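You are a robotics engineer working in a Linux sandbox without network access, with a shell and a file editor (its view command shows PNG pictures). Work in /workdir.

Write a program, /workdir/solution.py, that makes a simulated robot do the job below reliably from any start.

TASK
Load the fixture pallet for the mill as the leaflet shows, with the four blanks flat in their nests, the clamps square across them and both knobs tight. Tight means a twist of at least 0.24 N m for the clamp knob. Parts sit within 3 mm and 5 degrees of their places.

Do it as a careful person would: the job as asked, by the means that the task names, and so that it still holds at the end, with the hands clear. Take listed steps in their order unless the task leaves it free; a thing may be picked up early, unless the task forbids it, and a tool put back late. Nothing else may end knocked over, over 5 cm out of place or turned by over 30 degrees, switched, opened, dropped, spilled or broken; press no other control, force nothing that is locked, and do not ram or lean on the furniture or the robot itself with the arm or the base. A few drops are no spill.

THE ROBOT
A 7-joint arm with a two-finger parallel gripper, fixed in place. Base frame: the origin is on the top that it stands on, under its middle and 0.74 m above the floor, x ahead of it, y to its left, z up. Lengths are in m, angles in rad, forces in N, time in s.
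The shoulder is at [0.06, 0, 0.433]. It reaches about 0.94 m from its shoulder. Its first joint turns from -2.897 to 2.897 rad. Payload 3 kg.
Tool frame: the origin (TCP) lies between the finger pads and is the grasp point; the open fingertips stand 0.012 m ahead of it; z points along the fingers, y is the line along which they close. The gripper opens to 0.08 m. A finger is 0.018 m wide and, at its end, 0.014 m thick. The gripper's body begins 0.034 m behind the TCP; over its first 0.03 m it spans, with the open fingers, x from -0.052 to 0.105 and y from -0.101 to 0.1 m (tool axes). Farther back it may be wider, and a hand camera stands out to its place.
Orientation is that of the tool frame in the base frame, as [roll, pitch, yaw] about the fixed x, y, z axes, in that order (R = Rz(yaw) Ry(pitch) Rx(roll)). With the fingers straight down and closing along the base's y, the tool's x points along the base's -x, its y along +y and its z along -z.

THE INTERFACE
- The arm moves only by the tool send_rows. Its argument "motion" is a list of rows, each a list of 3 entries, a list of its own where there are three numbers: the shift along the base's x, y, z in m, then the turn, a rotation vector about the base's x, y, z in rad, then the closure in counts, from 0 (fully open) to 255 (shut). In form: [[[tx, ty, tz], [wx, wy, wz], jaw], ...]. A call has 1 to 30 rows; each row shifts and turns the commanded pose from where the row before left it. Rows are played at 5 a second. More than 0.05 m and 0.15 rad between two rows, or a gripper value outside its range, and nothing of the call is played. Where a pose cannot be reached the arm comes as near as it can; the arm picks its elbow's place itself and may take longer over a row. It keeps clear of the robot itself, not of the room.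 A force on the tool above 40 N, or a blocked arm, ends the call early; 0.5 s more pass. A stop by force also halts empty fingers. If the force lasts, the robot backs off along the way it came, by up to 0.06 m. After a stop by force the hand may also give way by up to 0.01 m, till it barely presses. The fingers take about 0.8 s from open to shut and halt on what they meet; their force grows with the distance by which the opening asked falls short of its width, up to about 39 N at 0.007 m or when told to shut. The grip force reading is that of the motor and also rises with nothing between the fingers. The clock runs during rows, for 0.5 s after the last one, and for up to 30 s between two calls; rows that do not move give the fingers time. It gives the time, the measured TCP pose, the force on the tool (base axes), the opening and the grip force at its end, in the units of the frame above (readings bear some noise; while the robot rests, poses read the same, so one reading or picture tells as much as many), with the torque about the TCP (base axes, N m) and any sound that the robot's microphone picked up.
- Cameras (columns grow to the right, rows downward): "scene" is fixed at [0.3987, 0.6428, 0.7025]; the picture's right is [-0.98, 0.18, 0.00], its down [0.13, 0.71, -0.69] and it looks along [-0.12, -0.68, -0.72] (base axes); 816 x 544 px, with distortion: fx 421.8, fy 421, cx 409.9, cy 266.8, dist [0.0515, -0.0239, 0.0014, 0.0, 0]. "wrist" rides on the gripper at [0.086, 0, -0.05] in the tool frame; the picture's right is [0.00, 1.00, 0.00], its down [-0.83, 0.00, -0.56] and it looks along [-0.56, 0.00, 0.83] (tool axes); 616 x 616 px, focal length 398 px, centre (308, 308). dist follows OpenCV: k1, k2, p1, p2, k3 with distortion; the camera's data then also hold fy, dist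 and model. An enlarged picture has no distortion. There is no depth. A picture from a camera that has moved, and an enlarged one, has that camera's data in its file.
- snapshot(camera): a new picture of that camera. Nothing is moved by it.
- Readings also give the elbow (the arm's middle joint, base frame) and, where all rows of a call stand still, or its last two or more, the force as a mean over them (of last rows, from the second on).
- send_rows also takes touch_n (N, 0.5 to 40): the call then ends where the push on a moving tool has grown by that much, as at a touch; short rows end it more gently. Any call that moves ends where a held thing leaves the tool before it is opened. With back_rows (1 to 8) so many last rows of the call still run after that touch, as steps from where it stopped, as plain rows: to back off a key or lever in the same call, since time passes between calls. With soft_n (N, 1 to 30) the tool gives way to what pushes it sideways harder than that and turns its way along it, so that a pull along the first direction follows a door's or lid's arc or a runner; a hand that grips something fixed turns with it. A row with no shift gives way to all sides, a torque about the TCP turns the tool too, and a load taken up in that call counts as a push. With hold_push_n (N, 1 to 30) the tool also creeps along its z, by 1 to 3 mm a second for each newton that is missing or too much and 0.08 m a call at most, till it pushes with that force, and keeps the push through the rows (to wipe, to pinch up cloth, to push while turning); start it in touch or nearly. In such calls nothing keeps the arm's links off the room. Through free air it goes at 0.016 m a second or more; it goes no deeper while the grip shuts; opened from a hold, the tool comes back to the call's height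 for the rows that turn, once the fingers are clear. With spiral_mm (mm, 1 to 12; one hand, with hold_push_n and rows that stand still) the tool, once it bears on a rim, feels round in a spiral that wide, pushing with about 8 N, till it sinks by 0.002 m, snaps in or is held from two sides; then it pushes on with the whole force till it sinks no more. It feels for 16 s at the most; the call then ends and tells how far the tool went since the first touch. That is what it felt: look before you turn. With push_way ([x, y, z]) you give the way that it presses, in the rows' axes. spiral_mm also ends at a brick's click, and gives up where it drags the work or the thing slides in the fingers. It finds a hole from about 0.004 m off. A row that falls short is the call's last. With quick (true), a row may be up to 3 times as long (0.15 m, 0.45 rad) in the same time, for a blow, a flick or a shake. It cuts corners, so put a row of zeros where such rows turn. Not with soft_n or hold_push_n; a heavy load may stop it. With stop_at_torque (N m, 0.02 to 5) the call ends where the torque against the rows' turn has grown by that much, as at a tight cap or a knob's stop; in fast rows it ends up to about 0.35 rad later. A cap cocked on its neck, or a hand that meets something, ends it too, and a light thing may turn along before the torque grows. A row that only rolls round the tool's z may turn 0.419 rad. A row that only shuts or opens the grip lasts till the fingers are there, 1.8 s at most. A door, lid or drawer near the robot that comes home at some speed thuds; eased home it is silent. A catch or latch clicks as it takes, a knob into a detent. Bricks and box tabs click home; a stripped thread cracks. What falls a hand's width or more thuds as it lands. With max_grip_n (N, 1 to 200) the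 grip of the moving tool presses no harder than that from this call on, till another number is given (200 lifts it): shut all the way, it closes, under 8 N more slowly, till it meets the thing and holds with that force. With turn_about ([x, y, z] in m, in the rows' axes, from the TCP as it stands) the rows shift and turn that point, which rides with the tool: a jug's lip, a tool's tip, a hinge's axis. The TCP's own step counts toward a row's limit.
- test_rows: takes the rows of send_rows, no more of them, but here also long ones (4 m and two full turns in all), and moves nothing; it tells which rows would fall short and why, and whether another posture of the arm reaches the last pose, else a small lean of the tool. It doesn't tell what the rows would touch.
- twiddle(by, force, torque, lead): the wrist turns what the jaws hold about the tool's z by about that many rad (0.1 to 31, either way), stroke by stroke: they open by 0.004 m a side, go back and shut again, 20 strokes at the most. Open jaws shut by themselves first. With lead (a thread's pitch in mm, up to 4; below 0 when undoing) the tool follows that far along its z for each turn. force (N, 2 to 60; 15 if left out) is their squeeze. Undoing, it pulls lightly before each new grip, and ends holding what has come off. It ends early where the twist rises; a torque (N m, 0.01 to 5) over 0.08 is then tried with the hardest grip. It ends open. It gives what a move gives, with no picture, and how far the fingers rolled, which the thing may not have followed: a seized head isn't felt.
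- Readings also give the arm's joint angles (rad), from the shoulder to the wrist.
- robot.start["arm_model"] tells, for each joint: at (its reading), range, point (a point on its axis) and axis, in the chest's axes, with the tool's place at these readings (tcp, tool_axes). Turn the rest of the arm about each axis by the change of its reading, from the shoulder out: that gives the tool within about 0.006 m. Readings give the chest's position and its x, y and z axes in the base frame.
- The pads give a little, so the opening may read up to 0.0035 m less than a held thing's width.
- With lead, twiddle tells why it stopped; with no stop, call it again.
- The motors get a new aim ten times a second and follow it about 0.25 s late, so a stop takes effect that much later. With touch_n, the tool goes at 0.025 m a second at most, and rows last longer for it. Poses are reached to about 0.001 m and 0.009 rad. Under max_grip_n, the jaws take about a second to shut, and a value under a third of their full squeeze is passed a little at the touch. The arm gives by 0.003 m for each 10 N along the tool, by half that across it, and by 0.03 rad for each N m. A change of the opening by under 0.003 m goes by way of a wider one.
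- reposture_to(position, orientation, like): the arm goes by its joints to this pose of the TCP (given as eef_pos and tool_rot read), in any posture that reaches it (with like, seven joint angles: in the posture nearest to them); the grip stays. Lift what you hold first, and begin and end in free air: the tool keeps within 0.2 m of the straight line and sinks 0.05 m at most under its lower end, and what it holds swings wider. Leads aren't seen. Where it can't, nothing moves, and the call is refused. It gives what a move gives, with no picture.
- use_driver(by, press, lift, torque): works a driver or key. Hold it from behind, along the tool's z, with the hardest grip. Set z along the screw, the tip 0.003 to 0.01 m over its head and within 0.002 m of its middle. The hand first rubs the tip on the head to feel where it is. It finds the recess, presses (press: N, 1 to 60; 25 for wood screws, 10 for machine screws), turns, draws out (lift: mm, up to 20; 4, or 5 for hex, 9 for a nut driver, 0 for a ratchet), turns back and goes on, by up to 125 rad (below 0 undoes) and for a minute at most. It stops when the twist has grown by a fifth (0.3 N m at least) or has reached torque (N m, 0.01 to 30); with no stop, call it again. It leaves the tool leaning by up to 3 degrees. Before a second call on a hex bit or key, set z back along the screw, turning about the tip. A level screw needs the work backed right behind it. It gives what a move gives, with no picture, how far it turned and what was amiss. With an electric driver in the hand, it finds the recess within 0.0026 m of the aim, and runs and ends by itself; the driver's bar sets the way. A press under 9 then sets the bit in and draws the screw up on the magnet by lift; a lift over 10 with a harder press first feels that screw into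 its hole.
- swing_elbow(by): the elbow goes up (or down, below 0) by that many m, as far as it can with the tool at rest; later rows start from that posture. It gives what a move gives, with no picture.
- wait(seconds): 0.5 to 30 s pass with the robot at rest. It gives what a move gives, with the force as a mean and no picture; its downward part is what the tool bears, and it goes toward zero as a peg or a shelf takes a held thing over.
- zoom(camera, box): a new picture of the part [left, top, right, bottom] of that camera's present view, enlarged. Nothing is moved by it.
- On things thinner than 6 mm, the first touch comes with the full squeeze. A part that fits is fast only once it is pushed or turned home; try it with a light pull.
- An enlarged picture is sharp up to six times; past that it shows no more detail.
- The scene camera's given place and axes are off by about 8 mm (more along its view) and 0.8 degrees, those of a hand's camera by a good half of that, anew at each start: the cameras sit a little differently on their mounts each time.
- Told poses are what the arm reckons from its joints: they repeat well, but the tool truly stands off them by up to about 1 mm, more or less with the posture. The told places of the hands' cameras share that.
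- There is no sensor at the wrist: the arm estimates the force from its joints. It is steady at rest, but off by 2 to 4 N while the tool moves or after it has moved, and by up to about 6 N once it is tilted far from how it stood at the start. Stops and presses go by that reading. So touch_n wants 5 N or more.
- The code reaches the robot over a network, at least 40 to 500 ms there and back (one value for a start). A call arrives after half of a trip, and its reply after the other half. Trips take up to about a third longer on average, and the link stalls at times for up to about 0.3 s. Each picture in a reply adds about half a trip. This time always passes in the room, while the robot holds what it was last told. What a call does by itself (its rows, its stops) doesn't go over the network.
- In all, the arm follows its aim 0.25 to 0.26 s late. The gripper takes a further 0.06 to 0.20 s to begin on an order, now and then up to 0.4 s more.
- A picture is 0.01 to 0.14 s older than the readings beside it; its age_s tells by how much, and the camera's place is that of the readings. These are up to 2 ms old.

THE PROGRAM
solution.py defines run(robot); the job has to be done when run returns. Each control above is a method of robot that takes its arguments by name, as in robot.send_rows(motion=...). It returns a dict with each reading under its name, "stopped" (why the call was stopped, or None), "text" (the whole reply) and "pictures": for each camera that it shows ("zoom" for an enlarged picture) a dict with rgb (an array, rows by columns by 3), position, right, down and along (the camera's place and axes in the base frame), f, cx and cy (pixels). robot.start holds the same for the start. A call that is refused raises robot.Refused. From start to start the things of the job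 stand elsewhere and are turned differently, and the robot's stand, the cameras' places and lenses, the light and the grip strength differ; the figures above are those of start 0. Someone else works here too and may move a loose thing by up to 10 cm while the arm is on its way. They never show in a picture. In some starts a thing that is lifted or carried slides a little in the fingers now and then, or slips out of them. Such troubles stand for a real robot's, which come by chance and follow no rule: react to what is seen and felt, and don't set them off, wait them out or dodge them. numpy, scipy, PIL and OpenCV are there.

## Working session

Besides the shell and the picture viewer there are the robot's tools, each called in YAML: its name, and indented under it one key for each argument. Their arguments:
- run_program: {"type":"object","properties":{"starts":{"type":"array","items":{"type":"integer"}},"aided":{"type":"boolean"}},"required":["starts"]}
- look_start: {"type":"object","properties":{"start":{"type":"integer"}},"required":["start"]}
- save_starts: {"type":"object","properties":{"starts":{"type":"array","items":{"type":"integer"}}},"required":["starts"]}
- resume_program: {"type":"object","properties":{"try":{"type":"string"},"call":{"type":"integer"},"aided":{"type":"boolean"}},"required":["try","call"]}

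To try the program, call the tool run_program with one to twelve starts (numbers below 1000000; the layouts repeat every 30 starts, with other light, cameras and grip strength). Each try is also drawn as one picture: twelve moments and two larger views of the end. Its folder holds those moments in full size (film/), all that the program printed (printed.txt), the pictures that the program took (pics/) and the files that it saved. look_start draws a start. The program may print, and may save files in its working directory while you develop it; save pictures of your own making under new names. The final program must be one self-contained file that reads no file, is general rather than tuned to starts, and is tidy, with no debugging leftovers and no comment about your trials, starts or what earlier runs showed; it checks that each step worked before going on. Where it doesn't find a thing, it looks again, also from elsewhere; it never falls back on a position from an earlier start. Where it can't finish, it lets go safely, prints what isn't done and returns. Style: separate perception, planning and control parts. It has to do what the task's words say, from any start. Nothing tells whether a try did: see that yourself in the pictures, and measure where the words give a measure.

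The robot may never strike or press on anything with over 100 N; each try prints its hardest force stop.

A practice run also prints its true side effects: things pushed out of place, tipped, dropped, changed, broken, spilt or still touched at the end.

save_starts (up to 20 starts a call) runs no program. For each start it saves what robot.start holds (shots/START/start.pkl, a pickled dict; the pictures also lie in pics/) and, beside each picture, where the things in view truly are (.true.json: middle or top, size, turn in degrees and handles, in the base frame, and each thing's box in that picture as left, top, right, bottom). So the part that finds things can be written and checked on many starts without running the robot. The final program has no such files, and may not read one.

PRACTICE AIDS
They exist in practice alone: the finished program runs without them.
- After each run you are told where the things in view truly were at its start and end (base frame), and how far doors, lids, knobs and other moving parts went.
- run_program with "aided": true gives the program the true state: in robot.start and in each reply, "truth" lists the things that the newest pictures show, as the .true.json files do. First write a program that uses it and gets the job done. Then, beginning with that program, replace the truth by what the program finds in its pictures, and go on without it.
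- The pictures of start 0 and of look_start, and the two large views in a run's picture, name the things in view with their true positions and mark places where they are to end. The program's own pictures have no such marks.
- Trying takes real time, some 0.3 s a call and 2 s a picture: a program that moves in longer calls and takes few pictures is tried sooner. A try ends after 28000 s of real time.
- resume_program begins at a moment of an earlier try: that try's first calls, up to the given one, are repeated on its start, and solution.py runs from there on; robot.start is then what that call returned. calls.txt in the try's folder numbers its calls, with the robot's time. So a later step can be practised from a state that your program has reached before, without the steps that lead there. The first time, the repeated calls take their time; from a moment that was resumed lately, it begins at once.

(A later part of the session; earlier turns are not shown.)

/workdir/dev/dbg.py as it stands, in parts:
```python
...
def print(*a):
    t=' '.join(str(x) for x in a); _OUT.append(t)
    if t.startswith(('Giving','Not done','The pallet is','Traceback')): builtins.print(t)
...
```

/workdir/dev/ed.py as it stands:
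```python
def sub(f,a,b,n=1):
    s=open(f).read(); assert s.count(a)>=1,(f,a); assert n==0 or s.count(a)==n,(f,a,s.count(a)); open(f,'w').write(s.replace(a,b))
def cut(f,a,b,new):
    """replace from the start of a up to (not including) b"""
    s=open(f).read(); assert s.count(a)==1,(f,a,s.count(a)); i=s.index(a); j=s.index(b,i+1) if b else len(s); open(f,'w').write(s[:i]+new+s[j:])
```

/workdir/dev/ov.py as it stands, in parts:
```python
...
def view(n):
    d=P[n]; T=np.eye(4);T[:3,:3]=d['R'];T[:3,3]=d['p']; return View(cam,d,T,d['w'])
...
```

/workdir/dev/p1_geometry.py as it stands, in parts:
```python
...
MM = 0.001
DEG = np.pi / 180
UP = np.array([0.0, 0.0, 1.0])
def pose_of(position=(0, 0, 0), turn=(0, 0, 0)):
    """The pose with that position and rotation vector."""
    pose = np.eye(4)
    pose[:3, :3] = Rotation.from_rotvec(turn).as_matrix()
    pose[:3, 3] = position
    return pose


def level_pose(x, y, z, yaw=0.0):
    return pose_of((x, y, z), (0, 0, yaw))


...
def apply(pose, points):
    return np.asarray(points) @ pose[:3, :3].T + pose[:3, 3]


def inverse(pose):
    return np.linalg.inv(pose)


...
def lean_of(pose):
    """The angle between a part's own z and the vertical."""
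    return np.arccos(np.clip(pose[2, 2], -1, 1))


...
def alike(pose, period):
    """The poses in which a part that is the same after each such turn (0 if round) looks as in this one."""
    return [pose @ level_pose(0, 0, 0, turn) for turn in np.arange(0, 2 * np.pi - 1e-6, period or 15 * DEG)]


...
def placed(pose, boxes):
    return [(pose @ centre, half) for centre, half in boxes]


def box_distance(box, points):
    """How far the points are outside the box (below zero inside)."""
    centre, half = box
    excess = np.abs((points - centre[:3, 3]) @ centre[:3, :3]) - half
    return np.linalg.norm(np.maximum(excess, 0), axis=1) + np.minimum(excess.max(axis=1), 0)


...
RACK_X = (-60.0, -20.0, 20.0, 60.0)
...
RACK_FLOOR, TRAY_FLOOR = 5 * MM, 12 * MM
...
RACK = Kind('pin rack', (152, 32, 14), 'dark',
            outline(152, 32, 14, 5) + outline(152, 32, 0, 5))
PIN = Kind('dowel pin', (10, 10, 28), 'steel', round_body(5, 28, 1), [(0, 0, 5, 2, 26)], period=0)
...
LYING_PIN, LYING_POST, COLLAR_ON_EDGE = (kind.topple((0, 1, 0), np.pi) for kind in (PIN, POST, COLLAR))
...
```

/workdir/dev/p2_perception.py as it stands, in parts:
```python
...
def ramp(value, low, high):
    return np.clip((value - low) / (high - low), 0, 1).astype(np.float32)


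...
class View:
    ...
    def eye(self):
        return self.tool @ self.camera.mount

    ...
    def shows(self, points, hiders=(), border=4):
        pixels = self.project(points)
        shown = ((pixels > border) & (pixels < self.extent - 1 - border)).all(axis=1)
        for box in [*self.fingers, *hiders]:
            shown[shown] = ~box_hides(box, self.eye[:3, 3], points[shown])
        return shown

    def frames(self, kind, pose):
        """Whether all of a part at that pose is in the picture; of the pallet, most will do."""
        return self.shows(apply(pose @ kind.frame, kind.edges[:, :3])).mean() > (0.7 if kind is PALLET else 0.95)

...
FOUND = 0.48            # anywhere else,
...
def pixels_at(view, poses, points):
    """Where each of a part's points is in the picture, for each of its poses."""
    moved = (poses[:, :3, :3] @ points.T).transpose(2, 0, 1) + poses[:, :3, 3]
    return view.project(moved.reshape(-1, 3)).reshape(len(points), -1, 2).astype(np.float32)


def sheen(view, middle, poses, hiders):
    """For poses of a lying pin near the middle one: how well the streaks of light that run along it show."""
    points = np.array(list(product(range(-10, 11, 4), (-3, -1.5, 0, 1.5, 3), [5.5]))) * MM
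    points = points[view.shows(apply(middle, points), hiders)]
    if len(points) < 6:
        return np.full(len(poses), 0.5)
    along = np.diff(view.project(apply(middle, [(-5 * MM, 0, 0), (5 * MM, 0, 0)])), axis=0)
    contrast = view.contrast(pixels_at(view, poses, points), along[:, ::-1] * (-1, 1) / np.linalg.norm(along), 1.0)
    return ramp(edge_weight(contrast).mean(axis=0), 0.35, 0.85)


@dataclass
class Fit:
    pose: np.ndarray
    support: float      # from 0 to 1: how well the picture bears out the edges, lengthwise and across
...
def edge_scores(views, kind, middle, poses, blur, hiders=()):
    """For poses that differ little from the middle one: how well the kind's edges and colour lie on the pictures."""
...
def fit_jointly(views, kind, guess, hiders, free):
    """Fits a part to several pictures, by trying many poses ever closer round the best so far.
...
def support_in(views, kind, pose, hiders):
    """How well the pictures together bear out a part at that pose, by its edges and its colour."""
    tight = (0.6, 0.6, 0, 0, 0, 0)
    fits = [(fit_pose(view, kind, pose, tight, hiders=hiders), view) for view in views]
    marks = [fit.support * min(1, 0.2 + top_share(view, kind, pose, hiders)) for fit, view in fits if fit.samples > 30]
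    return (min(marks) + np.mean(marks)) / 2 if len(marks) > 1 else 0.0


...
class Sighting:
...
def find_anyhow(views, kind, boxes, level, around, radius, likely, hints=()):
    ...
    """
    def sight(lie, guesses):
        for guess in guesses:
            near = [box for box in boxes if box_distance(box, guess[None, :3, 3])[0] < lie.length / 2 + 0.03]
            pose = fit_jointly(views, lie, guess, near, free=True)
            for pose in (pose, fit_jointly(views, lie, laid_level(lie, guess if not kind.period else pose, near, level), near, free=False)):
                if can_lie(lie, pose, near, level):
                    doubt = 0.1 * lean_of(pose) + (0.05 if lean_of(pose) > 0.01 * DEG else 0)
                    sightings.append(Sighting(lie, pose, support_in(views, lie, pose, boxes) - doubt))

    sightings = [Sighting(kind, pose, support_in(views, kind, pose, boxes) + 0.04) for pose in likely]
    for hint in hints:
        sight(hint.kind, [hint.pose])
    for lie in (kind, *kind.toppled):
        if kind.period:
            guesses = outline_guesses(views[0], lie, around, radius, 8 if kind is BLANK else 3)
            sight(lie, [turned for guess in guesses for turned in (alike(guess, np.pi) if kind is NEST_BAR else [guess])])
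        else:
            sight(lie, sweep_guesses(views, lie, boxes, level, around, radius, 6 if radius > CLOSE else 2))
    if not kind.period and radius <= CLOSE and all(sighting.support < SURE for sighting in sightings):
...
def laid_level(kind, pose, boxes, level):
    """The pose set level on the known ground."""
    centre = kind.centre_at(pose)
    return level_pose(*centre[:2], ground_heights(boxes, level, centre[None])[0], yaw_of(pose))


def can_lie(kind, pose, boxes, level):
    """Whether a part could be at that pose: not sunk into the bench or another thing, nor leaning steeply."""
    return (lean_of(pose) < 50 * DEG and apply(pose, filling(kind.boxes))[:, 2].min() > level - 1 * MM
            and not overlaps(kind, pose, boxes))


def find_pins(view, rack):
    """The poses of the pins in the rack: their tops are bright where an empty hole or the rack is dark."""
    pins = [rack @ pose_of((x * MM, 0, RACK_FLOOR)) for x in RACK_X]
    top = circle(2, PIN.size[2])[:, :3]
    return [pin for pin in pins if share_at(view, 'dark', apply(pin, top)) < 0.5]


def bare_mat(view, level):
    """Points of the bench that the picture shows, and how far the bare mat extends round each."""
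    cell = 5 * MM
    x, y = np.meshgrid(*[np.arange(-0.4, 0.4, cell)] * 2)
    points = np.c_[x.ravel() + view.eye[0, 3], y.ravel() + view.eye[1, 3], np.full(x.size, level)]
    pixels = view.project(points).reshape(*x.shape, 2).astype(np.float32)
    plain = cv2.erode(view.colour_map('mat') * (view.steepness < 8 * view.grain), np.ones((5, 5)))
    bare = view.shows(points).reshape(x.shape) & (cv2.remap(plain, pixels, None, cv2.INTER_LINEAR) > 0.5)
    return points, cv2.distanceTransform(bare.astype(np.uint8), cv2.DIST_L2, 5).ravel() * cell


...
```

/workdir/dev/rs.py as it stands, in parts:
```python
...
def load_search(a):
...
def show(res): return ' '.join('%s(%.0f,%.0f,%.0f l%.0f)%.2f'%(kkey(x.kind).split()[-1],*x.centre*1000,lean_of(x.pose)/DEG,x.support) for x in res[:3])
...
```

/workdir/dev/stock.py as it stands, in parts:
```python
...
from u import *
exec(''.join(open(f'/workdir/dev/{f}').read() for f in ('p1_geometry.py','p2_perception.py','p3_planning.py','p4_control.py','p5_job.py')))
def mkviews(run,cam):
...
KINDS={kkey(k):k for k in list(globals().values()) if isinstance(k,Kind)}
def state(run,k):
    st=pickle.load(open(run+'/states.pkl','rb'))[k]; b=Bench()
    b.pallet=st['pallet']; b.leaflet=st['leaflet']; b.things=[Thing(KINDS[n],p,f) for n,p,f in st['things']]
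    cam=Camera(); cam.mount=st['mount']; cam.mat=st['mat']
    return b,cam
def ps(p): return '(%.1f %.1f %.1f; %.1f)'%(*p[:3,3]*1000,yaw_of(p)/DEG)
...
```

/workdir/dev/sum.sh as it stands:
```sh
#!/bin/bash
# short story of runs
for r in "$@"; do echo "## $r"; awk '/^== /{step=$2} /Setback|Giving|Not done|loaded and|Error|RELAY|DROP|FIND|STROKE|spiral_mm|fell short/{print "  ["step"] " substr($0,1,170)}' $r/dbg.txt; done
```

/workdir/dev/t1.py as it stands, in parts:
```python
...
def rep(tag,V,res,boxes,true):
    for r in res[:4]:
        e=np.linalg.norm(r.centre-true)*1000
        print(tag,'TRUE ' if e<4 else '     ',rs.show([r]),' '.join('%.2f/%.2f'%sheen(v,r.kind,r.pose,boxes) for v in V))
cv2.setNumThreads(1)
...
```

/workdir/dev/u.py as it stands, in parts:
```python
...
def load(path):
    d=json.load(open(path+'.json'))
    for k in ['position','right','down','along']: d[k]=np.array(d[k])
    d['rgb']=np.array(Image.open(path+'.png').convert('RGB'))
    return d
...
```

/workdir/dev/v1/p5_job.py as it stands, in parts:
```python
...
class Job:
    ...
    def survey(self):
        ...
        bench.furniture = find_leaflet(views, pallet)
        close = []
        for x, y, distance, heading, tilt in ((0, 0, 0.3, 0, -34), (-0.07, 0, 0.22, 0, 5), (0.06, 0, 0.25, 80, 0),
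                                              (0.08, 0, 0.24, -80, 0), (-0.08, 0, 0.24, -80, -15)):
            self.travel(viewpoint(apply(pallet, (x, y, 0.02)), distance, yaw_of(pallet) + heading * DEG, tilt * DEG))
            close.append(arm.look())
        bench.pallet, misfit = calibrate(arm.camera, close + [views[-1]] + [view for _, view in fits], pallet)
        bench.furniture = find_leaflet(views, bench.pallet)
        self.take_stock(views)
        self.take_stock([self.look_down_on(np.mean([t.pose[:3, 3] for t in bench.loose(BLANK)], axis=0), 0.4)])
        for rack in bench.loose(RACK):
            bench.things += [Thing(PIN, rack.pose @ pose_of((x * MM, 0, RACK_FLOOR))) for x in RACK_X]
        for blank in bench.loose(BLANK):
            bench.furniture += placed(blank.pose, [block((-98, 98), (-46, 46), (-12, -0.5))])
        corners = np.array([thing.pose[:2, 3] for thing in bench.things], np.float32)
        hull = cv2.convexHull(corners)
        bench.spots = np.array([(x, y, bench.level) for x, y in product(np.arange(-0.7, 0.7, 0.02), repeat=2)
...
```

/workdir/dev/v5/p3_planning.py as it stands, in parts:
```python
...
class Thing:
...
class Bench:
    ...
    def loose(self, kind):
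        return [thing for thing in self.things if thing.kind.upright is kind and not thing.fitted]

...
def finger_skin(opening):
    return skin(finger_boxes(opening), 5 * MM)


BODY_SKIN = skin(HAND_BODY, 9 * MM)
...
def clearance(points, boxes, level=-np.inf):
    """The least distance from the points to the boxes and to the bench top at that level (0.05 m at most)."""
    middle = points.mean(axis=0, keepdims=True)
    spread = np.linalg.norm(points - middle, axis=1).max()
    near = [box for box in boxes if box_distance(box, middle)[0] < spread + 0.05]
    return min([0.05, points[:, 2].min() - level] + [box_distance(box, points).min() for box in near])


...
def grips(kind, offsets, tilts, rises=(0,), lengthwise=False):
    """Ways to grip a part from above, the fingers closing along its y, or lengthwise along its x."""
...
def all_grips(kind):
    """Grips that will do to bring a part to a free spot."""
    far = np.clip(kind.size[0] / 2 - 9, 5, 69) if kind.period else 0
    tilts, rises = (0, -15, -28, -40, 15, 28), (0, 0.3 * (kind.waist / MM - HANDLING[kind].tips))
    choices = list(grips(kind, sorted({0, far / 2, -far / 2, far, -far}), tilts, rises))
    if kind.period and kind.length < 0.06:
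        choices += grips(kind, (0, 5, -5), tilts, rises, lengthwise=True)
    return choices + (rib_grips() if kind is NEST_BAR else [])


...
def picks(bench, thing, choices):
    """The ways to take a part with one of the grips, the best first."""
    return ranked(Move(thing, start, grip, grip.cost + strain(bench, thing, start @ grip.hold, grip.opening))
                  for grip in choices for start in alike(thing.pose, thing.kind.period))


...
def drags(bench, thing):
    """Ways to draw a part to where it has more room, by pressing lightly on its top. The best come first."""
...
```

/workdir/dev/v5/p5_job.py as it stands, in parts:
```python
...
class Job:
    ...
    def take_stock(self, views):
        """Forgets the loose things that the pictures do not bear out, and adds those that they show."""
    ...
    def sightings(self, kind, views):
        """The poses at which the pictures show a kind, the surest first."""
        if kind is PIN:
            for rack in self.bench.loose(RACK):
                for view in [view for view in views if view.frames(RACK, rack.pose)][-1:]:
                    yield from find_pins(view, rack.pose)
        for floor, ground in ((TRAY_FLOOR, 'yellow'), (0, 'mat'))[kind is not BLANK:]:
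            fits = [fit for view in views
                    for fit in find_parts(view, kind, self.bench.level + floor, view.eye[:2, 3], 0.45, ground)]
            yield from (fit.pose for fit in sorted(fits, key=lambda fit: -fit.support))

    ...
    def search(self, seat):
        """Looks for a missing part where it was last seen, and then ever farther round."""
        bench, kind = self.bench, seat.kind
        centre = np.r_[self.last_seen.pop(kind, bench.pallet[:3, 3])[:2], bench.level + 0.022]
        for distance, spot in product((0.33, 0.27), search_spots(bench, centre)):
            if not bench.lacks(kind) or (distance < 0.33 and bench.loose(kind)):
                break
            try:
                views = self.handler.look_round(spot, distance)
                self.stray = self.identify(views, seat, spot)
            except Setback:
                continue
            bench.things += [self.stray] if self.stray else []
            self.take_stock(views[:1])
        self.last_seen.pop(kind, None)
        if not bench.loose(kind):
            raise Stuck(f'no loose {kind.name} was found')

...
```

View /tmp/m.png

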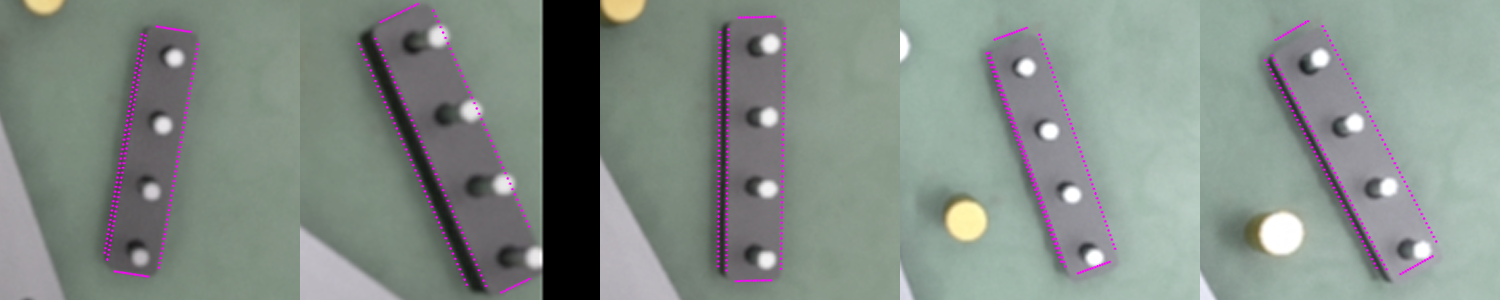

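```bash
cd /workdir/dev; python3 - <<'E'
from ed import *
f='p2_perception.py'
cut(f,'def find_pins(','def bare_mat(','''def find_pins(views, rack):
    """The poses of the pins that stand in the rack."""
    hiders = placed(rack, RACK.boxes)
    for hole in (rack @ pose_of((x * MM, 0, RACK_FLOOR)) for x in RACK_X):
        seeing = [view for view in views if view.frames(PIN, hole)]
        if len(seeing) > 1:
            pose = fit_jointly(seeing, PIN, hole, hiders, free=False)
            if support_in(seeing, PIN, pose, hiders) > FOUND:
                yield pose


''')
cut(f,"    def sight(lie, guesses):","    for hint in hints:",'''    def near(lie, pose):
        return [box for box in boxes if box_distance(box, pose[None, :3, 3])[0] < lie.length / 2 + 0.03]

    def note(lie, pose, doubt):
        sightings.append(Sighting(lie, pose, support_in(views, lie, pose, boxes) - doubt))

    def sight(lie, guesses):
        for guess in guesses:
            others = near(lie, guess)
            leaning = fit_jointly(views, lie, guess, others, free=True)
            flat = laid_level(lie, leaning if kind.period else guess, others, level)
            for pose, doubt in ((leaning, 0.05 + 0.1 * lean_of(leaning)), (fit_jointly(views, lie, flat, others, free=False), 0)):
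                if can_lie(lie, pose, others, level):
                    note(lie, pose, doubt)

    sightings = []
    for pose in likely:
        note(kind, fit_jointly(views, kind, pose, near(kind, pose), free=False), -0.03)
''')
f='p5_job.py'
cut(f,"        if kind is PIN:\n            for rack","        for floor, ground in",'''        if kind is PIN:
            for rack in self.bench.loose(RACK):
                yield from find_pins(views, rack.pose)
            return
''')
sub(f,"self.take_stock(views[:1])","self.take_stock(views)")
E
./resume.sh 018_start12 3
```

```text
call 108
```

resume_program:
  try: "018_start12"
  call: 108

```text
start 12: the program ran to its end; ended at 260 s after 23 calls; force stops 0; side effects: none; picture: runs/022_start12/film.png
truly, at the start (base frame, m): nest bar middle [0.431, -0.004, 0.009], turned -46.0 degrees; nest bar middle [0.394, -0.052, 0.009], turned 131.0 degrees; bar blank middle [0.644, 0.44, 0.018], turned -130.0 degrees; bar blank middle [0.693, 0.398, 0.018], turned -130.0 degrees; bar blank middle [0.742, 0.357, 0.018], turned -130.0 degrees; bar blank middle [0.79, 0.316, 0.018], turned -130.0 degrees; dowel pin middle [0.57, 0.325, 0.019], turned -133.0 degrees; dowel pin middle [0.543, 0.296, 0.019], turned -133.0 degrees; dowel pin middle [0.516, 0.266, 0.019], turned -133.0 degrees; dowel pin middle [0.489, 0.237, 0.019], turned -133.0 degrees; setting post middle [0.404, 0.239, 0.019], turned -135.0 degrees; bridge clamp middle [0.242, 0.162, 0.007], turned -140.0 degrees; thrust collar middle [0.374, 0.199, 0.005], turned -117.0 degrees; bridge clamp middle [0.223, 0.002, 0.007], turned -115.0 degrees; thrust collar middle [0.412, 0.171, 0.005], turned -98.0 degrees; clamp knob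 middle [0.245, -0.073, 0.011], turned -169.0 degrees
truly, at the end (base frame, m): nest bar middle [0.431, -0.004, 0.009], turned -46.0 degrees; nest bar middle [0.394, -0.052, 0.009], turned 131.0 degrees; bar blank middle [0.644, 0.44, 0.018], turned -130.0 degrees; bar blank middle [0.693, 0.398, 0.018], turned -130.0 degrees; bar blank middle [0.742, 0.357, 0.018], turned -130.0 degrees; bar blank middle [0.79, 0.316, 0.018], turned -130.0 degrees; dowel pin middle [0.614, 0.278, 0.02], turned -135.0 degrees; dowel pin middle [0.43, 0.093, 0.02], turned -150.0 degrees; dowel pin middle [0.553, 0.274, 0.005], turned 133.0 degrees; dowel pin middle [0.716, 0.175, 0.02], turned -150.0 degrees; setting post middle [0.404, 0.239, 0.019], turned -135.0 degrees; bridge clamp middle [0.242, 0.162, 0.007], turned -140.0 degrees; thrust collar middle [0.374, 0.199, 0.005], turned -117.0 degrees; bridge clamp middle [0.223, 0.002, 0.007], turned -115.0 degrees; thrust collar middle [0.412, 0.171, 0.005], turned -98.0 degrees; clamp knob middle [0.245, -0.073, 0.011], turned -169.0 degrees
Giving up: the dowel pin could not be fitted.
Not done: 1 x dowel pin, 2 x nest bar, 1 x setting post, 4 x blank, 2 x bridge clamp, 2 x thrust collar, 2 x clamp knob.
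```

```bash
cd /workdir; uniq -c runs/022_start12/dbg.txt | cut -c1-220; cd dev; cat > t3.py <<'E'
from stock import *
import rs
b,cam=state('../runs/022_start12',3)
s=pickle.load(open('../runs/022_start12/searches.pkl','rb'))[1]
k,p,_=s['found'][0]; t=Thing(KINDS[k],p); b.things.append(t)
rack=b.loose(RACK)[0].pose
print(ps(p),ps(rack),ps(b.pallet)); print('in rack frame',apply(inverse(rack),p[:3,3])*1000,'pallet frame',apply(inverse(b.pallet),p[:3,3])*1000)
print(len(picks(b,t,all_grips(t.kind))),len(drags(b,t)))
boxes=b.boxes(but=t); best=[]
for g in all_grips(t.kind):
    for st in alike(p,t.kind.period):
        tool=st@g.hold; best.append((clearance(apply(tool,finger_skin(g.opening)),boxes,b.level)*1000,clearance(apply(tool,BODY_SKIN),boxes,b.level)*1000,g.opening*1000,g.hold[:3,3]*1000,np.arccos(-tool[2,2])/DEG))
for x in sorted(best,key=lambda x:-min(x[:2]))[:5]: print(x)
E
python3 t3.py
```

```text
      1 == 3 dowel pin -130.0 -72.5 call 0 cpu 0
      1   FIND 0 v3 at (573,134) r160 10s: pin#0(552,275,5 l0)0.70 pin(532,-6,20 l0)0.40 pin(611,272,34 l0)0.32
      1   FIND 1 v3 at (552,275) r15 5s: pin#0(551,276,5 l0)0.55 pin#0(547,265,29 l1)-0.05
      1 stock #2 rack(529,281) bar(394,-52) bar(430,-4) clamp(242,162) clamp(222,2) post(404,239) blank(644,440) blank(692,399) blank(790,316) blank(740,357) knob(354,-99) knob(244,-72) collar(412,172) collar(374,200) pi
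     30 Setback: the dowel pin lies where the fingers cannot get at it.
      1 Giving up: the dowel pin could not be fitted.
      1 Not done: 1 x dowel pin, 2 x nest bar, 1 x setting post, 4 x blank, 2 x bridge clamp, 2 x thrust collar, 2 x clamp knob.
      1 END cpu 70
(551.2 275.8 0.1; -157.0) (528.8 281.4 0.1; 47.3) (572.6 134.3 0.1; 44.9)
in rack frame [ 11.1516 -20.2704   0.    ] pallet frame [ 84.8548 115.3139   0.    ]
0 0
(np.float64(-5.300000000723023), np.float64(13.300000000000008), np.float64(38.00000000000001), array([ 0. ,  5. , 13.3]), np.float64(8.537736462515939e-07))
(np.float64(-5.300000000723025), np.float64(6.2397944230463755), np.float64(38.00000000000001), array([-0. , -5. , 13.3]), np.float64(8.537736462515939e-07))
(np.float64(-5.3000000007237515), np.float64(13.300000000000008), np.float64(38.00000000000001), array([ 0. ,  0. , 13.3]), np.float64(8.537736462515939e-07))
(np.float64(-5.300000000723753), np.float64(8.400973168826281), np.float64(38.00000000000001), array([ 0. ,  0. , 13.3]), np.float64(8.537736462515939e-07))
(np.float64(-5.300000000724012), np.float64(13.300000000000008), np.float64(31.400000000000006), array([ 0. ,  5. , 13.3]), np.float64(8.537736462515939e-07))
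```

```bash
cd /workdir/dev; python3 rs.py /tmp/m.png 022_start12:0 022_start12:1; cat > t4.py <<'E'
from rs import *
s=load_search('022_start12:1'); V=s['V']; B=s['boxes']
for x,y,yaw in ((551.2,275.8,-157),(552,275,-140),(553,274,-133),(552.5,274.5,-133),(552,275,-133)):
    p=level_pose(x*MM,y*MM,0,yaw*DEG)
    print(x,y,yaw,'%.3f'%edge_scores(V,LYING_PIN,p,p[None],1.0,B)[0],'%.3f'%edge_scores(V,LYING_PIN,p,p[None],2.0,B)[0],'%.2f'%support_in(V,LYING_PIN,p,B),['%.2f'%sheen(v,p,p[None],B)[0] for v in V])
E
python3 t4.py
```

```text
022_start12:0 10s pin#0(552,275,5 l0)0.70 pin(532,-6,20 l0)0.40 pin(611,272,34 l0)0.32
022_start12:1 4s pin#0(551,276,5 l0)0.55 pin#0(547,265,29 l1)-0.05
551.2 275.8 -157 0.447 0.507 0.54 ['0.87', '0.70', '0.75']
552 275 -140 0.437 0.485 0.57 ['0.75', '0.79', '0.73']
553 274 -133 0.355 0.412 0.49 ['0.77', '0.69', '0.85']
552.5 274.5 -133 0.402 0.456 0.51 ['0.79', '0.77', '0.73']
552 275 -133 0.455 0.486 0.51 ['0.80', '0.79', '0.85']
```

View /tmp/m.png

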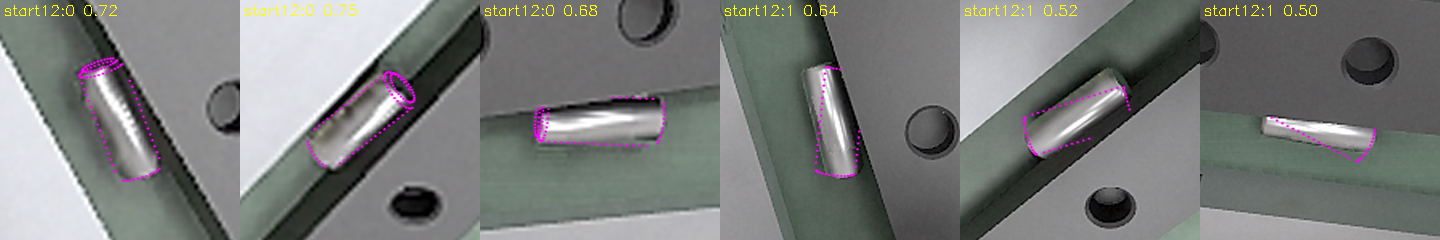

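```bash
cd /workdir/dev; python3 - <<'E'
from ed import *
f='p2_perception.py'
cut(f,'def sheen(','@dataclass\nclass Fit:','''def sheen(view, middle, poses, hiders):
    """For poses of a lying pin near the middle one: how well the streaks of light that run along it show."""
    across = np.cross((1, 0, 0), apply(inverse(middle), view.eye[:3, 3]))
    rows = [np.array([(x, 0, 5) for x in range(-11, 12, 2)]) * MM + side * MM * across / np.linalg.norm(across)
            for side in np.linspace(-4, 4, 7)]
    rows = [row for row in rows if view.shows(apply(middle, row) + 2 * MM * UP, hiders).mean() > 0.7]
    if len(rows) < 3:
        return np.full(len(poses), 0.5)
    light = cv2.remap(view.hues, pixels_at(view, poses, np.vstack(rows)), None, cv2.INTER_LINEAR)[..., 2]
    light = light.reshape(len(rows), -1, len(poses))
    return light.mean(axis=1).var(axis=0) / (light.var(axis=(0, 1)) + 0.1 ** 2)


''')
E
cat > t4.py <<'E'
from rs import *
np.set_printoptions(precision=2,linewidth=200)
for a in ('022_start12:0','022_start12:1','021_start12:5'):
  s=load_search(a); V=s['V']; B=s['boxes']; n=np.array([np.sin(47*DEG),-np.cos(47*DEG)])
  print(a)
  for off in (-3,-1.5,0,1.5,3):
    row=[]
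    for yaw in (-157,-145,-139,-133,-127,-121,-109):
        p=level_pose(*(np.array([552.5,274.5])+off*n)*MM,0,yaw*DEG)
        row.append('%.2f/%.2f'%(np.mean([sheen(v,p,p[None],B)[0] for v in V]),edge_scores(V,LYING_PIN,p,p[None],1.0,B)[0]))
    print('%4.1f'%off,' '.join(row))
E
python3 t4.py; python3 rs.py /tmp/m.png 022_start12:0 022_start12:1 021_start12:4 021_start12:5 021_start12:8
```

```text
022_start12:0
-3.0 0.06/0.12 0.56/0.31 0.89/0.47 0.90/0.44 0.58/0.28 0.21/0.14 0.01/0.08
-1.5 0.12/0.16 0.60/0.37 0.89/0.49 0.87/0.50 0.58/0.32 0.27/0.17 0.02/0.08
 0.0 0.12/0.15 0.59/0.37 0.85/0.49 0.82/0.42 0.50/0.31 0.23/0.18 0.02/0.07
 1.5 0.13/0.16 0.58/0.38 0.84/0.47 0.81/0.45 0.52/0.30 0.26/0.18 0.02/0.08
 3.0 0.16/0.16 0.62/0.36 0.83/0.45 0.83/0.43 0.60/0.32 0.32/0.19 0.03/0.09
022_start12:1
-3.0 0.21/0.15 0.57/0.35 0.81/0.44 0.91/0.40 0.56/0.27 0.38/0.19 0.18/0.11
-1.5 0.05/0.13 0.43/0.30 0.79/0.45 0.91/0.49 0.55/0.31 0.21/0.16 0.01/0.08
 0.0 0.06/0.13 0.44/0.27 0.79/0.43 0.86/0.44 0.47/0.29 0.20/0.18 0.01/0.07
 1.5 0.10/0.10 0.55/0.27 0.83/0.31 0.84/0.34 0.53/0.27 0.27/0.18 0.03/0.07
 3.0 0.19/0.07 0.68/0.26 0.86/0.32 0.88/0.33 0.65/0.23 0.40/0.18 0.05/0.08
021_start12:5
-3.0 0.20/0.15 0.56/0.34 0.79/0.43 0.90/0.42 0.53/0.24 0.38/0.19 0.18/0.11
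-1.5 0.04/0.13 0.42/0.30 0.78/0.42 0.89/0.47 0.55/0.29 0.22/0.16 0.01/0.08
 0.0 0.05/0.12 0.43/0.26 0.78/0.41 0.84/0.43 0.47/0.29 0.22/0.18 0.02/0.08
 1.5 0.10/0.10 0.55/0.25 0.83/0.30 0.85/0.32 0.55/0.27 0.30/0.19 0.03/0.08
 3.0 0.19/0.06 0.68/0.26 0.86/0.30 0.88/0.31 0.66/0.24 0.42/0.20 0.06/0.08
022_start12:0 16s pin#0(552,275,5 l0)0.69 pin#0(571,295,8 l10)0.44 pin(532,-6,20 l0)0.40
022_start12:1 6s pin#0(552,274,5 l0)0.65 pin#0(553,276,33 l4)-0.05
021_start12:4 13s pin#0(551,276,5 l0)0.69 pin#0(569,386,5 l0)0.47 pin(515,267,19 l0)0.36
021_start12:5 6s pin#0(552,275,5 l0)0.65 pin#0(550,274,35 l2)-0.05
021_start12:8 14s pin(339,90,16 l10)0.46 pin#0(361,77,23 l0)0.41 pin(310,36,26 l19)0.41
```

```bash
cd /workdir/dev; python3 - <<'E'
from ed import *
f='p2_perception.py'
cut(f,'def sheen(','@dataclass\nclass Fit:','''def sheen(view, middle, poses, hiders):
    """For poses of a lying pin near the middle one: how well streaks of light run along it and end with it."""
    across = np.cross((1, 0, 0), apply(inverse(middle), view.eye[:3, 3]))
    rows = [np.array([(x, 0, 5) for x in (-20, 20, *range(-11, 12, 2))]) * MM + side * MM * across / np.linalg.norm(across)
            for side in np.linspace(-4, 4, 7)]
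    rows = [row for row in rows if view.shows(apply(middle, row[2:]) + 2 * MM * UP, hiders).mean() > 0.7]
    if len(rows) < 3:
        return np.full(len(poses), 0.5)
    light = cv2.remap(view.hues, pixels_at(view, poses, np.vstack(rows)), None, cv2.INTER_LINEAR)[..., 2]
    beyond, along = np.split(light.reshape(len(rows), -1, len(poses)), [2], axis=1)
    streaks = along.mean(axis=1, keepdims=True)
    contrast, change = streaks[:, 0].var(axis=0), ((beyond - streaks) ** 2).mean(axis=0).min(axis=0)
    return contrast / (along.var(axis=(0, 1)) + 0.1 ** 2) * ramp(change / (contrast + 1e-6), 0.05, 0.5)


''')
sub('p3_planning.py',"grips(kind, (0, 5, -5), tilts, rises, lengthwise=True)","grips(kind, (0, 3.5, -3.5, 6.5, -6.5), tilts, rises, lengthwise=True)")
E
python3 rs.py /tmp/m.png 022_start12:0 022_start12:1 021_start12:4 021_start12:5 021_start12:8; ./resume.sh 018_start12 3
```

```text
022_start12:0 12s pin#0(552,275,5 l0)0.69 pin(532,-6,20 l0)0.40 pin#0(569,295,5 l0)0.39
022_start12:1 6s pin#0(552,274,5 l0)0.65 pin#0(553,276,33 l4)-0.05
021_start12:4 16s pin#0(551,276,5 l0)0.69 pin#0(569,386,5 l0)0.44 pin(515,267,19 l0)0.36
021_start12:5 6s pin#0(552,275,5 l0)0.65 pin#0(550,274,35 l2)-0.05
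021_start12:8 15s pin(339,90,16 l10)0.46 pin(310,36,26 l19)0.41 pin(405,171,24 l0)0.35
call 108
```

resume_program:
  try: "018_start12"
  call: 108

```text
start 12: the program ran to its end; ended at 1620 s after 661 calls; force stops 0; side effects: none; picture: runs/023_start12/film.png
truly, at the start (base frame, m): nest bar middle [0.431, -0.004, 0.009], turned -46.0 degrees; nest bar middle [0.394, -0.052, 0.009], turned 131.0 degrees; bar blank middle [0.644, 0.44, 0.018], turned -130.0 degrees; bar blank middle [0.693, 0.398, 0.018], turned -130.0 degrees; bar blank middle [0.742, 0.357, 0.018], turned -130.0 degrees; bar blank middle [0.79, 0.316, 0.018], turned -130.0 degrees; dowel pin middle [0.57, 0.325, 0.019], turned -133.0 degrees; dowel pin middle [0.543, 0.296, 0.019], turned -133.0 degrees; dowel pin middle [0.516, 0.266, 0.019], turned -133.0 degrees; dowel pin middle [0.489, 0.237, 0.019], turned -133.0 degrees; setting post middle [0.404, 0.239, 0.019], turned -135.0 degrees; bridge clamp middle [0.242, 0.162, 0.007], turned -140.0 degrees; thrust collar middle [0.374, 0.199, 0.005], turned -117.0 degrees; bridge clamp middle [0.223, 0.002, 0.007], turned -115.0 degrees; thrust collar middle [0.412, 0.171, 0.005], turned -98.0 degrees; clamp knob middle [0.245, -0.073, 0.011], turned -169.0 degrees
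truly, at the end (base frame, m): nest bar middle [0.521, 0.186, 0.029], turned 45.0 degrees; nest bar middle [0.624, 0.083, 0.029], turned -135.0 degrees; bar blank middle [0.502, 0.066, 0.038], turned 135.0 degrees; bar blank middle [0.544, 0.106, 0.038], turned 135.0 degrees; bar blank middle [0.6, 0.163, 0.038], turned 135.0 degrees; bar blank middle [0.641, 0.204, 0.038], turned 135.0 degrees; dowel pin middle [0.429, 0.094, 0.02], turned -150.0 degrees; dowel pin middle [0.532, -0.009, 0.02], turned 49.0 degrees; dowel pin middle [0.716, 0.175, 0.02], turned -150.0 degrees; setting post middle [0.572, 0.134, 0.031], turned -150.0 degrees; bridge clamp middle [0.622, 0.184, 0.051], turned 45.0 degrees; thrust collar middle [0.622, 0.183, 0.063], turned -102.0 degrees; bridge clamp middle [0.524, 0.085, 0.051], turned -135.0 degrees; thrust collar middle [0.524, 0.085, 0.063], turned -83.0 degrees; clamp knob middle [0.524, 0.086, 0.079], turned -87.0 degrees; clamp knob middle [0.621, 0.183, 0.079], turned -70.0 degrees
The pallet is loaded and both knobs are tight.
```

```bash
cd /workdir; dev/sum.sh runs/023_start12; awk '/^== 4/{exit} {print substr($0,1,200)}' runs/023_start12/dbg.txt | grep -v "test:" | head -50
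```

```text
## runs/023_start12
  [3]   FIND 0 v3 at (573,134) r160 16s: pin#0(554,273,5 l0)0.65 pin#0(570,295,5 l0)0.42 pin(533,-6,20 l0)0.37
  [3]   FIND 1 v3 at (554,273) r15 7s: pin#0(552,275,5 l0)0.68 pin#0(553,277,33 l4)-0.05
  [3]   pick (551.8 274.5 0.1; -135.4 lean 0.0) hold [ 0.   6.5 13.3] dowel pin#0 turn -74 tilt 0 open 38 cost 3.9 RELAY
  [3] Setback: the dowel pin is not where it was.
  [3]   FIND 2 v3 at (552,275) r160 16s: pin#0(550,277,5 l0)0.71 pin#0(569,385,5 l0)0.42 pin#0(568,296,5 l0)0.32
  [3]   FIND 3 v3 at (550,277) r15 7s: pin#0(551,276,5 l0)0.65 pin#0(551,277,33 l4)-0.05
  [3]   pick (550.8 275.7 0.1; -134.8 lean 0.0) hold [ 0.    6.5  15.22] dowel pin#0 turn -73 tilt 15 open 38 cost 5.1 RELAY
  [3] Setback: the dowel pin is not in the fingers.
  [3]   FIND 4 v3 at (530,-220) r160 16s: pin#0(532,-219,5 l0)0.67 pin#0(505,-80,17 l0)0.46 pin(478,-153,17 l6)0.41
  [3]   FIND 5 v3 at (532,-219) r15 7s: pin#0(532,-219,5 l0)0.60
  [3]   pick (532.3 -219.4 0.1; 59.1 lean 0.0) hold [11.   0.  15.8] dowel pin#0 turn 83 tilt 52 open 20 cost 2.6 RELAY
  [12]   STROKE bridge clamp (222.2 2.1 0.1; 65.3 lean 0.0) tool [223.8    2.14  28.99] [-0.68 -0.01 -0.73] shift [51.96 30.    0.  ] press 0.003 cost 3.2
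  [12]   FIND 6 v3 at (274,32) r160 3s: clamp(223,3,7 l0)0.97 clamp(242,34,7 l0)0.19
  [12]   STROKE bridge clamp (223.4 2.7 0.1; 65.3 lean 0.0) tool [224.97   2.72  28.99] [-0.68 -0.01 -0.73] shift [51.96 30.    0.  ] press 0.003 cost 3.1
  [12]   FIND 7 v3 at (275,33) r160 3s: clamp(224,3,7 l0)0.97 clamp(208,-29,7 l0)0.18
  [12]   STROKE bridge clamp (223.7 3.2 0.1; 65.3 lean 0.0) tool [232.38  28.11  28.76] [-0.42 -0.07 -0.91] shift [51.96 30.    0.  ] press 0.003 cost 3.3
  [12]   FIND 8 v3 at (276,33) r160 3s: clamp(225,4,7 l0)0.93 clamp(244,34,7 l0)0.17
  [12]   STROKE bridge clamp (225.0 4.4 0.1; 64.9 lean 0.0) tool [226.56   4.42  28.99] [-0.68 -0.02 -0.73] shift [60.  0.  0.] press 0.003 cost 2.9
  [12]   FIND 9 v3 at (285,4) r160 3s: clamp(226,5,7 l0)0.95 clamp(246,34,7 l0)0.18
  [12]   STROKE bridge clamp (225.6 4.5 0.1; 64.9 lean 0.0) tool [234.46  29.35  28.76] [-0.42 -0.07 -0.91] shift [60.  0.  0.] press 0.003 cost 3.0
  [12]   FIND 10 v3 at (286,5) r160 4s: clamp(227,5,7 l0)0.94 clamp(211,-27,7 l0)0.21
  [12]   STROKE bridge clamp (226.8 4.6 0.1; 63.6 lean 0.0) tool [227.97   3.55  28.99] [-0.5   0.47 -0.73] shift [60.  0.  0.] press 0.003 cost 3.2
  [12]   FIND 11 v3 at (287,5) r160 3s: clamp(228,5,7 l3)0.93 clamp(212,-27,7 l0)0.22 clamp#0(247,-38,12 l0)0.03
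  [12]   STROKE bridge clamp (227.7 5.2 -0.5; 64.0 lean 2.9) tool [230.03   5.22  28.41] [-0.68 -0.02 -0.73] shift [60.  0.  0.] press 0.003 cost 2.5
  [12]   FIND 12 v3 at (288,5) r160 3s: clamp(229,5,8 l2)0.93 clamp(245,37,7 l2)0.19
  [12]   STROKE bridge clamp (229.1 5.2 1.0; 63.5 lean 1.7) tool [226.4    4.99  29.63] [-0.42 -0.01 -0.91] shift [60.  0.  0.] press 0.003 cost 1.8
  [12]   FIND 13 v3 at (289,5) r160 3s: clamp(230,5,7 l0)0.96 clamp(251,34,7 l0)0.19
  [12]   STROKE bridge clamp (230.0 4.8 0.1; 63.7 lean 0.0) tool [239.41  29.44  28.76] [-0.42 -0.07 -0.91] shift [60.  0.  0.] press 0.003 cost 2.5
  [12]   FIND 14 v3 at (290,5) r160 4s: clamp(230,4,7 l0)0.97 clamp(214,-28,7 l0)0.21
  [12]   STROKE bridge clamp (230.1 4.3 0.1; 63.7 lean 0.0) tool [226.97   4.26  28.76] [-0.42 -0.01 -0.91] shift [60.  0.  0.] press 0.003 cost 1.8
  [12]   FIND 15 v3 at (290,4) r160 3s: clamp(230,4,7 l0)0.95 clamp(215,-28,7 l0)0.22
  [12]   STROKE bridge clamp (230.3 4.4 0.1; 63.6 lean 0.0) tool [231.9    4.43  28.99] [-0.68 -0.02 -0.73] shift [60.  0.  0.] press 0.003 cost 2.3
  [12]   FIND 16 v3 at (290,4) r160 5s: clamp(232,4,7 l0)0.94 clamp(253,33,7 l0)0.17
  [12]   pick (231.7 4.2 0.1; 63.5 lean 0.0) hold [31.    0.   16.98] bridge clamp turn 54 tilt 40 open 34 cost 5.9 RELAY
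  [16]   pick (244.5 -72.2 0.1; -30.0 lean 0.0) hold [ 0.    0.   20.92] clamp knob turn -9 tilt 15 open 45 cost 1.8 RELAY
  [16] The pallet is loaded and both knobs are tight.
== 3 dowel pin -130.0 -72.5 call 0 cpu 0
  FIND 0 v3 at (573,134) r160 16s: pin#0(554,273,5 l0)0.65 pin#0(570,295,5 l0)0.42 pin(533,-6,20 l0)0.37
  FIND 1 v3 at (554,273) r15 7s: pin#0(552,275,5 l0)0.68 pin#0(553,277,33 l4)-0.05
stock #2 rack(529,281) bar(394,-52) bar(430,-4) clamp(242,162) clamp(222,2) post(404,239) blank(644,440) blank(692,399) blank(790,316) blank(740,357) knob(354,-99) knob(244,-72) collar(412,172) collar
  pick (551.8 274.5 0.1; -135.4 lean 0.0) hold [ 0.   6.5 13.3] dowel pin#0 turn -74 tilt 0 open 38 cost 3.9 RELAY
    fit #7 dowel pin d [-0.96 -0.8  -0.  ] [ 0.   -0.   -1.79] s0.07 n28
Setback: the dowel pin is not where it was.
  FIND 2 v3 at (552,275) r160 16s: pin#0(550,277,5 l0)0.71 pin#0(569,385,5 l0)0.42 pin#0(568,296,5 l0)0.32
  FIND 3 v3 at (550,277) r15 7s: pin#0(551,276,5 l0)0.65 pin#0(551,277,33 l4)-0.05
stock #10 rack(529,281) bar(394,-52) bar(430,-4) clamp(242,162) clamp(222,2) post(404,239) blank(644,440) blank(692,399) blank(790,316) blank(740,357) knob(354,-99) knob(244,-72) collar(412,172) colla
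  pick (550.8 275.7 0.1; -134.8 lean 0.0) hold [ 0.    6.5  15.22] dowel pin#0 turn -73 tilt 15 open 38 cost 5.1 RELAY
    fit #15 dowel pin d [-0.43  1.11  0.  ] [-0.    0.   -2.03] s0.41 n20
    fit #16 dowel pin d [ 0. -0. -0.] [-0.  0. -0.] s0.00 n0
    held w27.2 load [10.52 -0.05 12.94] q [ 0.79  0.79 -0.25  2.07 -0.32  0.27  1.74]
      [67] t332 send_rows {} [ 536.3 -222.9   30.6] F [1.3, 0.5, -0.3] M [0.15, 0.16, 0.23] w0.0 ['stopped in row 17: the held thing left the tool; the commanded pose is now the measured one']
Setback: the dowel pin is not in the fingers.
  FIND 4 v3 at (530,-220) r160 16s: pin#0(532,-219,5 l0)0.67 pin#0(505,-80,17 l0)0.46 pin(478,-153,17 l6)0.41
  FIND 5 v3 at (532,-219) r15 7s: pin#0(532,-219,5 l0)0.60
stock #19 rack(529,281) bar(394,-52) bar(430,-4) clamp(242,162) clamp(222,2) post(404,239) blank(644,440) blank(692,399) blank(790,316) blank(740,357) knob(354,-99) knob(244,-72) collar(412,172) colla
  pick (532.3 -219.4 0.1; 59.1 lean 0.0) hold [11.   0.  15.8] dowel pin#0 turn 83 tilt 52 open 20 cost 2.6 RELAY
    fit #24 dowel pin d [-0.13 -0.65  0.  ] [ 0.   -0.    0.39] s0.59 n88
    fit #25 dowel pin d [ 0.73 -1.9   0.  ] [ 0.   -0.   -0.01] s0.17 n42
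    held w9.0 load [-6.08  0.01 18.11] q [-0.62  1.02  0.6   1.79 -1.31  1.49 -0.29]
      [109] t424 send_rows {'touch_n': 7} [ 455.3 -218.1   24.8] F [3.1, -0.4, 1.7] M [0.2, 0.52, 0.09] w9.0 ['stopped in row 15: touch']
    set down (464.8 -223.9 0.1; -30.0 lean 0.0)
  pick (464.8 -223.9 0.1; -30.0 lean 0.0) hold [ 0.   0.  28.5] dowel pin turn -1 tilt 0 open 20 cost 0.4 put turn -29
    fit #26 dowel pin d [ 0.36  0.39 -0.  ] [-0. -0.  0.] s0.73 n110
    fit #27 dowel pin d [ 0.14  0.18 -0.  ] [-0. -0.  0.] s0.76 n59
    held w9.0 load [-0.2   0.03 28.62] q [-1.66  1.13  0.94  2.25 -1.57  0.81  0.98]
    fit #28 dowel pin d [-0.06  0.02 -0.05] [-0.01  0.19  0.  ] s0.74 n59
    fit #28 pallet d [0.33 0.11 0.  ] [-0.  0.  0.] s0.94 n165
      [127] t453 send_rows {'touch_n': 10} [531.5  -8.3  34.7] F [1.7, 2.4, 1.8] M [0.06, 0.19, 0.04] w9.0 ['stopped in row 19: touch']
    left -0.0 [-0.03  0.24 -0.05]
    fit #29 dowel pin d [-0.34  0.27  0.  ] [-0. -0.  0.] s0.74 n82
```

```bash
cd /workdir; awk '/^== 12/{p=1} p{print substr($0,1,230)} /FIND 8/{exit}' runs/023_start12/dbg.txt | grep -v "^stock" | uniq | head -30; cat dev/calls.py; grep -n "STROKE" -A4 runs/023_start12/dbg.txt | grep -c touch
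```

```text
== 12 bridge clamp -69.0 0 call 286 cpu 93
      [287] test: row 4 (row 4: the arm would meet the robot's body; short by 0.03 m and 0.0 rad; another po
      [288] test: row 5 (row 5: the arm would meet the robot's body; short by 0.03 m and 0.0 rad; another po
      [289] test: row 4 (row 4: the arm would meet the robot's body; short by 0.03 m and 0.0 rad; another po
  STROKE bridge clamp (222.2 2.1 0.1; 65.3 lean 0.0) tool [223.8    2.14  28.99] [-0.68 -0.01 -0.73] shift [51.96 30.    0.  ] press 0.003 cost 3.2
      [294] t726 send_rows {'touch_n': 6} [225.2   2.3  29. ] F [2.4, 1.1, 1.2] M [0.09, 0.06, 0.17] w0.0 ['stopped in row 8: touch']
  FIND 6 v3 at (274,32) r160 3s: clamp(223,3,7 l0)0.97 clamp(242,34,7 l0)0.19
      [308] test: row 5 (row 5: the arm would meet the robot's body; short by 0.029 m and 0.0 rad; another p
      [309] test: row 5 (row 5: the arm would meet the robot's body; short by 0.029 m and 0.0 rad; another p
      [310] test: row 3, 4, 5, 6 (row 3: the arm would meet the robot's body; short by 0.005 m and 0.052 rad
  STROKE bridge clamp (223.4 2.7 0.1; 65.3 lean 0.0) tool [224.97   2.72  28.99] [-0.68 -0.01 -0.73] shift [51.96 30.    0.  ] press 0.003 cost 3.1
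      [315] t757 send_rows {'touch_n': 6} [227.    3.2  28.7] F [3.3, -0.7, 3.5] M [0.36, -0.11, 0.07] w0.0 ['stopped in row 7: touch']
  FIND 7 v3 at (275,33) r160 3s: clamp(224,3,7 l0)0.97 clamp(208,-29,7 l0)0.18
      [329] test: row 5 (row 5: the arm would meet the robot's body; short by 0.025 m and 0.0 rad; another p
      [330] test: row 5 (row 5: the arm would meet the robot's body; short by 0.025 m and 0.0 rad; another p
      [331] test: row 3, 4, 5, 6 (row 3: the arm would meet the robot's body; short by 0.005 m and 0.035 rad
  STROKE bridge clamp (223.7 3.2 0.1; 65.3 lean 0.0) tool [232.38  28.11  28.76] [-0.42 -0.07 -0.91] shift [51.96 30.    0.  ] press 0.003 cost 3.3
      [336] t790 send_rows {'touch_n': 6} [232.7  28.7  28.9] F [2.5, 2.2, 2.8] M [0.04, 0.19, 0.14] w0.0 ['stopped in row 9: touch']
  FIND 8 v3 at (276,33) r160 3s: clamp(225,4,7 l0)0.93 clamp(244,34,7 l0)0.17
import pickle,sys,numpy as np
np.set_printoptions(precision=2,suppress=True,linewidth=220)
L=pickle.load(open(f'/workdir/runs/{sys.argv[1]}/log.pkl','rb'))
for f in L[int(sys.argv[2]):int(sys.argv[3])+1]:
    if 'eef_pos' in f: print(f['n'],f['tag'],'t%.0f'%f['t'],np.round(np.array(f['eef_pos'])*1000,1),np.round(np.degrees(f['tool_rot'])),'w%.1f'%(f['grip_width']*1000),'F',f['ft_force'],'q',np.array(f['joint angles']),len(f['kw'].get('motion',[])),(f.get('stopped') or '')[:70])
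    else: print(f['n'],f['tag'],str(f.get('would fall short') or '')[:150])
11
```

```bash
cd /workdir/dev; python3 calls.py 023_start12 291 297; python3 calls.py 023_start12 334 338; ls ../runs | tr '\n' ' '; grep -v "test:" ../runs/020*/dbg.txt | cut -c1-200 | head -20; ls *.py
```

```text
291 test_rows 
292 send_rows t720 [264.1   2.5  72.7] [ 180.  -43. -179.] w0.0 F [0.7, 1.3, 1.6] q [-0.83  0.65  0.6   2.67 -0.67  0.84  0.49] 17 
293 send_rows t723 [228.4   2.7  33.4] [ 180.  -43. -179.] w0.0 F [2.0, 1.5, 1.3] q [-0.75  0.77  0.45  2.68 -0.84  0.72  0.59] 11 
294 send_rows t726 [225.2   2.3  29. ] [ 180.  -43. -179.] w0.0 F [2.4, 1.1, 1.2] q [-0.74  0.78  0.43  2.68 -0.85  0.71  0.6 ] 9 stopped in row 8: the force on the tool changed by as much as was aske
295 send_rows t729 [276.6  32.6  29. ] [ 180.  -43. -179.] w0.0 F [-0.4, 0.8, 0.2] q [-0.69  0.82  0.53  2.56 -0.72  0.8   0.59] 16 
296 send_rows t732 [316.9  33.3  85.1] [ 180.  -43. -179.] w0.0 F [1.3, -0.2, -1.1] q [-0.79  0.69  0.7   2.54 -0.57  0.95  0.5 ] 10 
297 test_rows 
334 send_rows t785 [257.5  32.6  84.1] [ 180.  -25. -171.] w0.0 F [0.2, 2.4, 1.0] q [-0.7   0.47  0.54  2.88 -0.93  0.46  0.64] 17 
335 send_rows t788 [234.5  28.7  34.5] [ 180.  -25. -171.] w0.0 F [2.5, 0.1, 3.5] q [-0.51  0.67  0.28  2.79 -1.26  0.36  0.89] 11 
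336 send_rows t790 [232.7  28.7  28.9] [ 180.  -25. -171.] w0.0 F [2.5, 2.2, 2.8] q [-0.5   0.7   0.26  2.77 -1.29  0.35  0.92] 9 stopped in row 9: the force on the tool changed by as much as was aske
337 send_rows t794 [283.7  59.   28.5] [ 180.  -25. -171.] w0.0 F [2.0, 1.9, -0.4] q [-0.51  0.72  0.41  2.68 -1.06  0.44  0.81] 16 
338 send_rows t796 [300.4  61.3  78.8] [-180.  -25. -171.] w0.0 F [2.2, 1.5, 1.8] q [-0.65  0.55  0.61  2.75 -0.83  0.54  0.65] 9 
001_start0 003_start0 004_start0 005_start0 006_start13 006_start2 006_start3 006_start8 007_start0 008_start0 009_start0 010_start0 011_start0 011_start1 011_start2 012_start0 012_start1 012_start3 012_start4 012_start5 012_start6 013_start0 014_start0 015_start1 015_start10 015_start11 015_start12 015_start13 015_start14 015_start4 015_start7 015_start8 015_start9 016_start7 017_start1 017_start10 017_start4 017_start8 017_start9 018_start11 018_start12 018_start13 018_start14 018_start15 018_start16 019_start15 020_start15 021_start12 022_start12 023_start12       [7] t512 send_rows {'touch_n': 6} [209.1  21.8  29.1] F [1.9, 1.6, 1.5] M [0.02, 0.17, 0.17] w0.0 ['stopped in row 11: touch']
Giving up: probe done.
Not done: 1 x bridge clamp, 2 x thrust collar, 2 x clamp knob.
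END cpu 1
base0.py
calls.py
collect.py
dbg.py
dd.py
drop.py
ed.py
fit0.py
ft.py
hull.py
leaf.py
mont.py
ov.py
p1_geometry.py
p2_perception.py
p3_planning.py
p4_control.py
p5_job.py
rect.py
resid.py
rs.py
sep.py
slides.py
stock.py
t1.py
t2.py
t3.py
t4.py
tu.py
u.py
```

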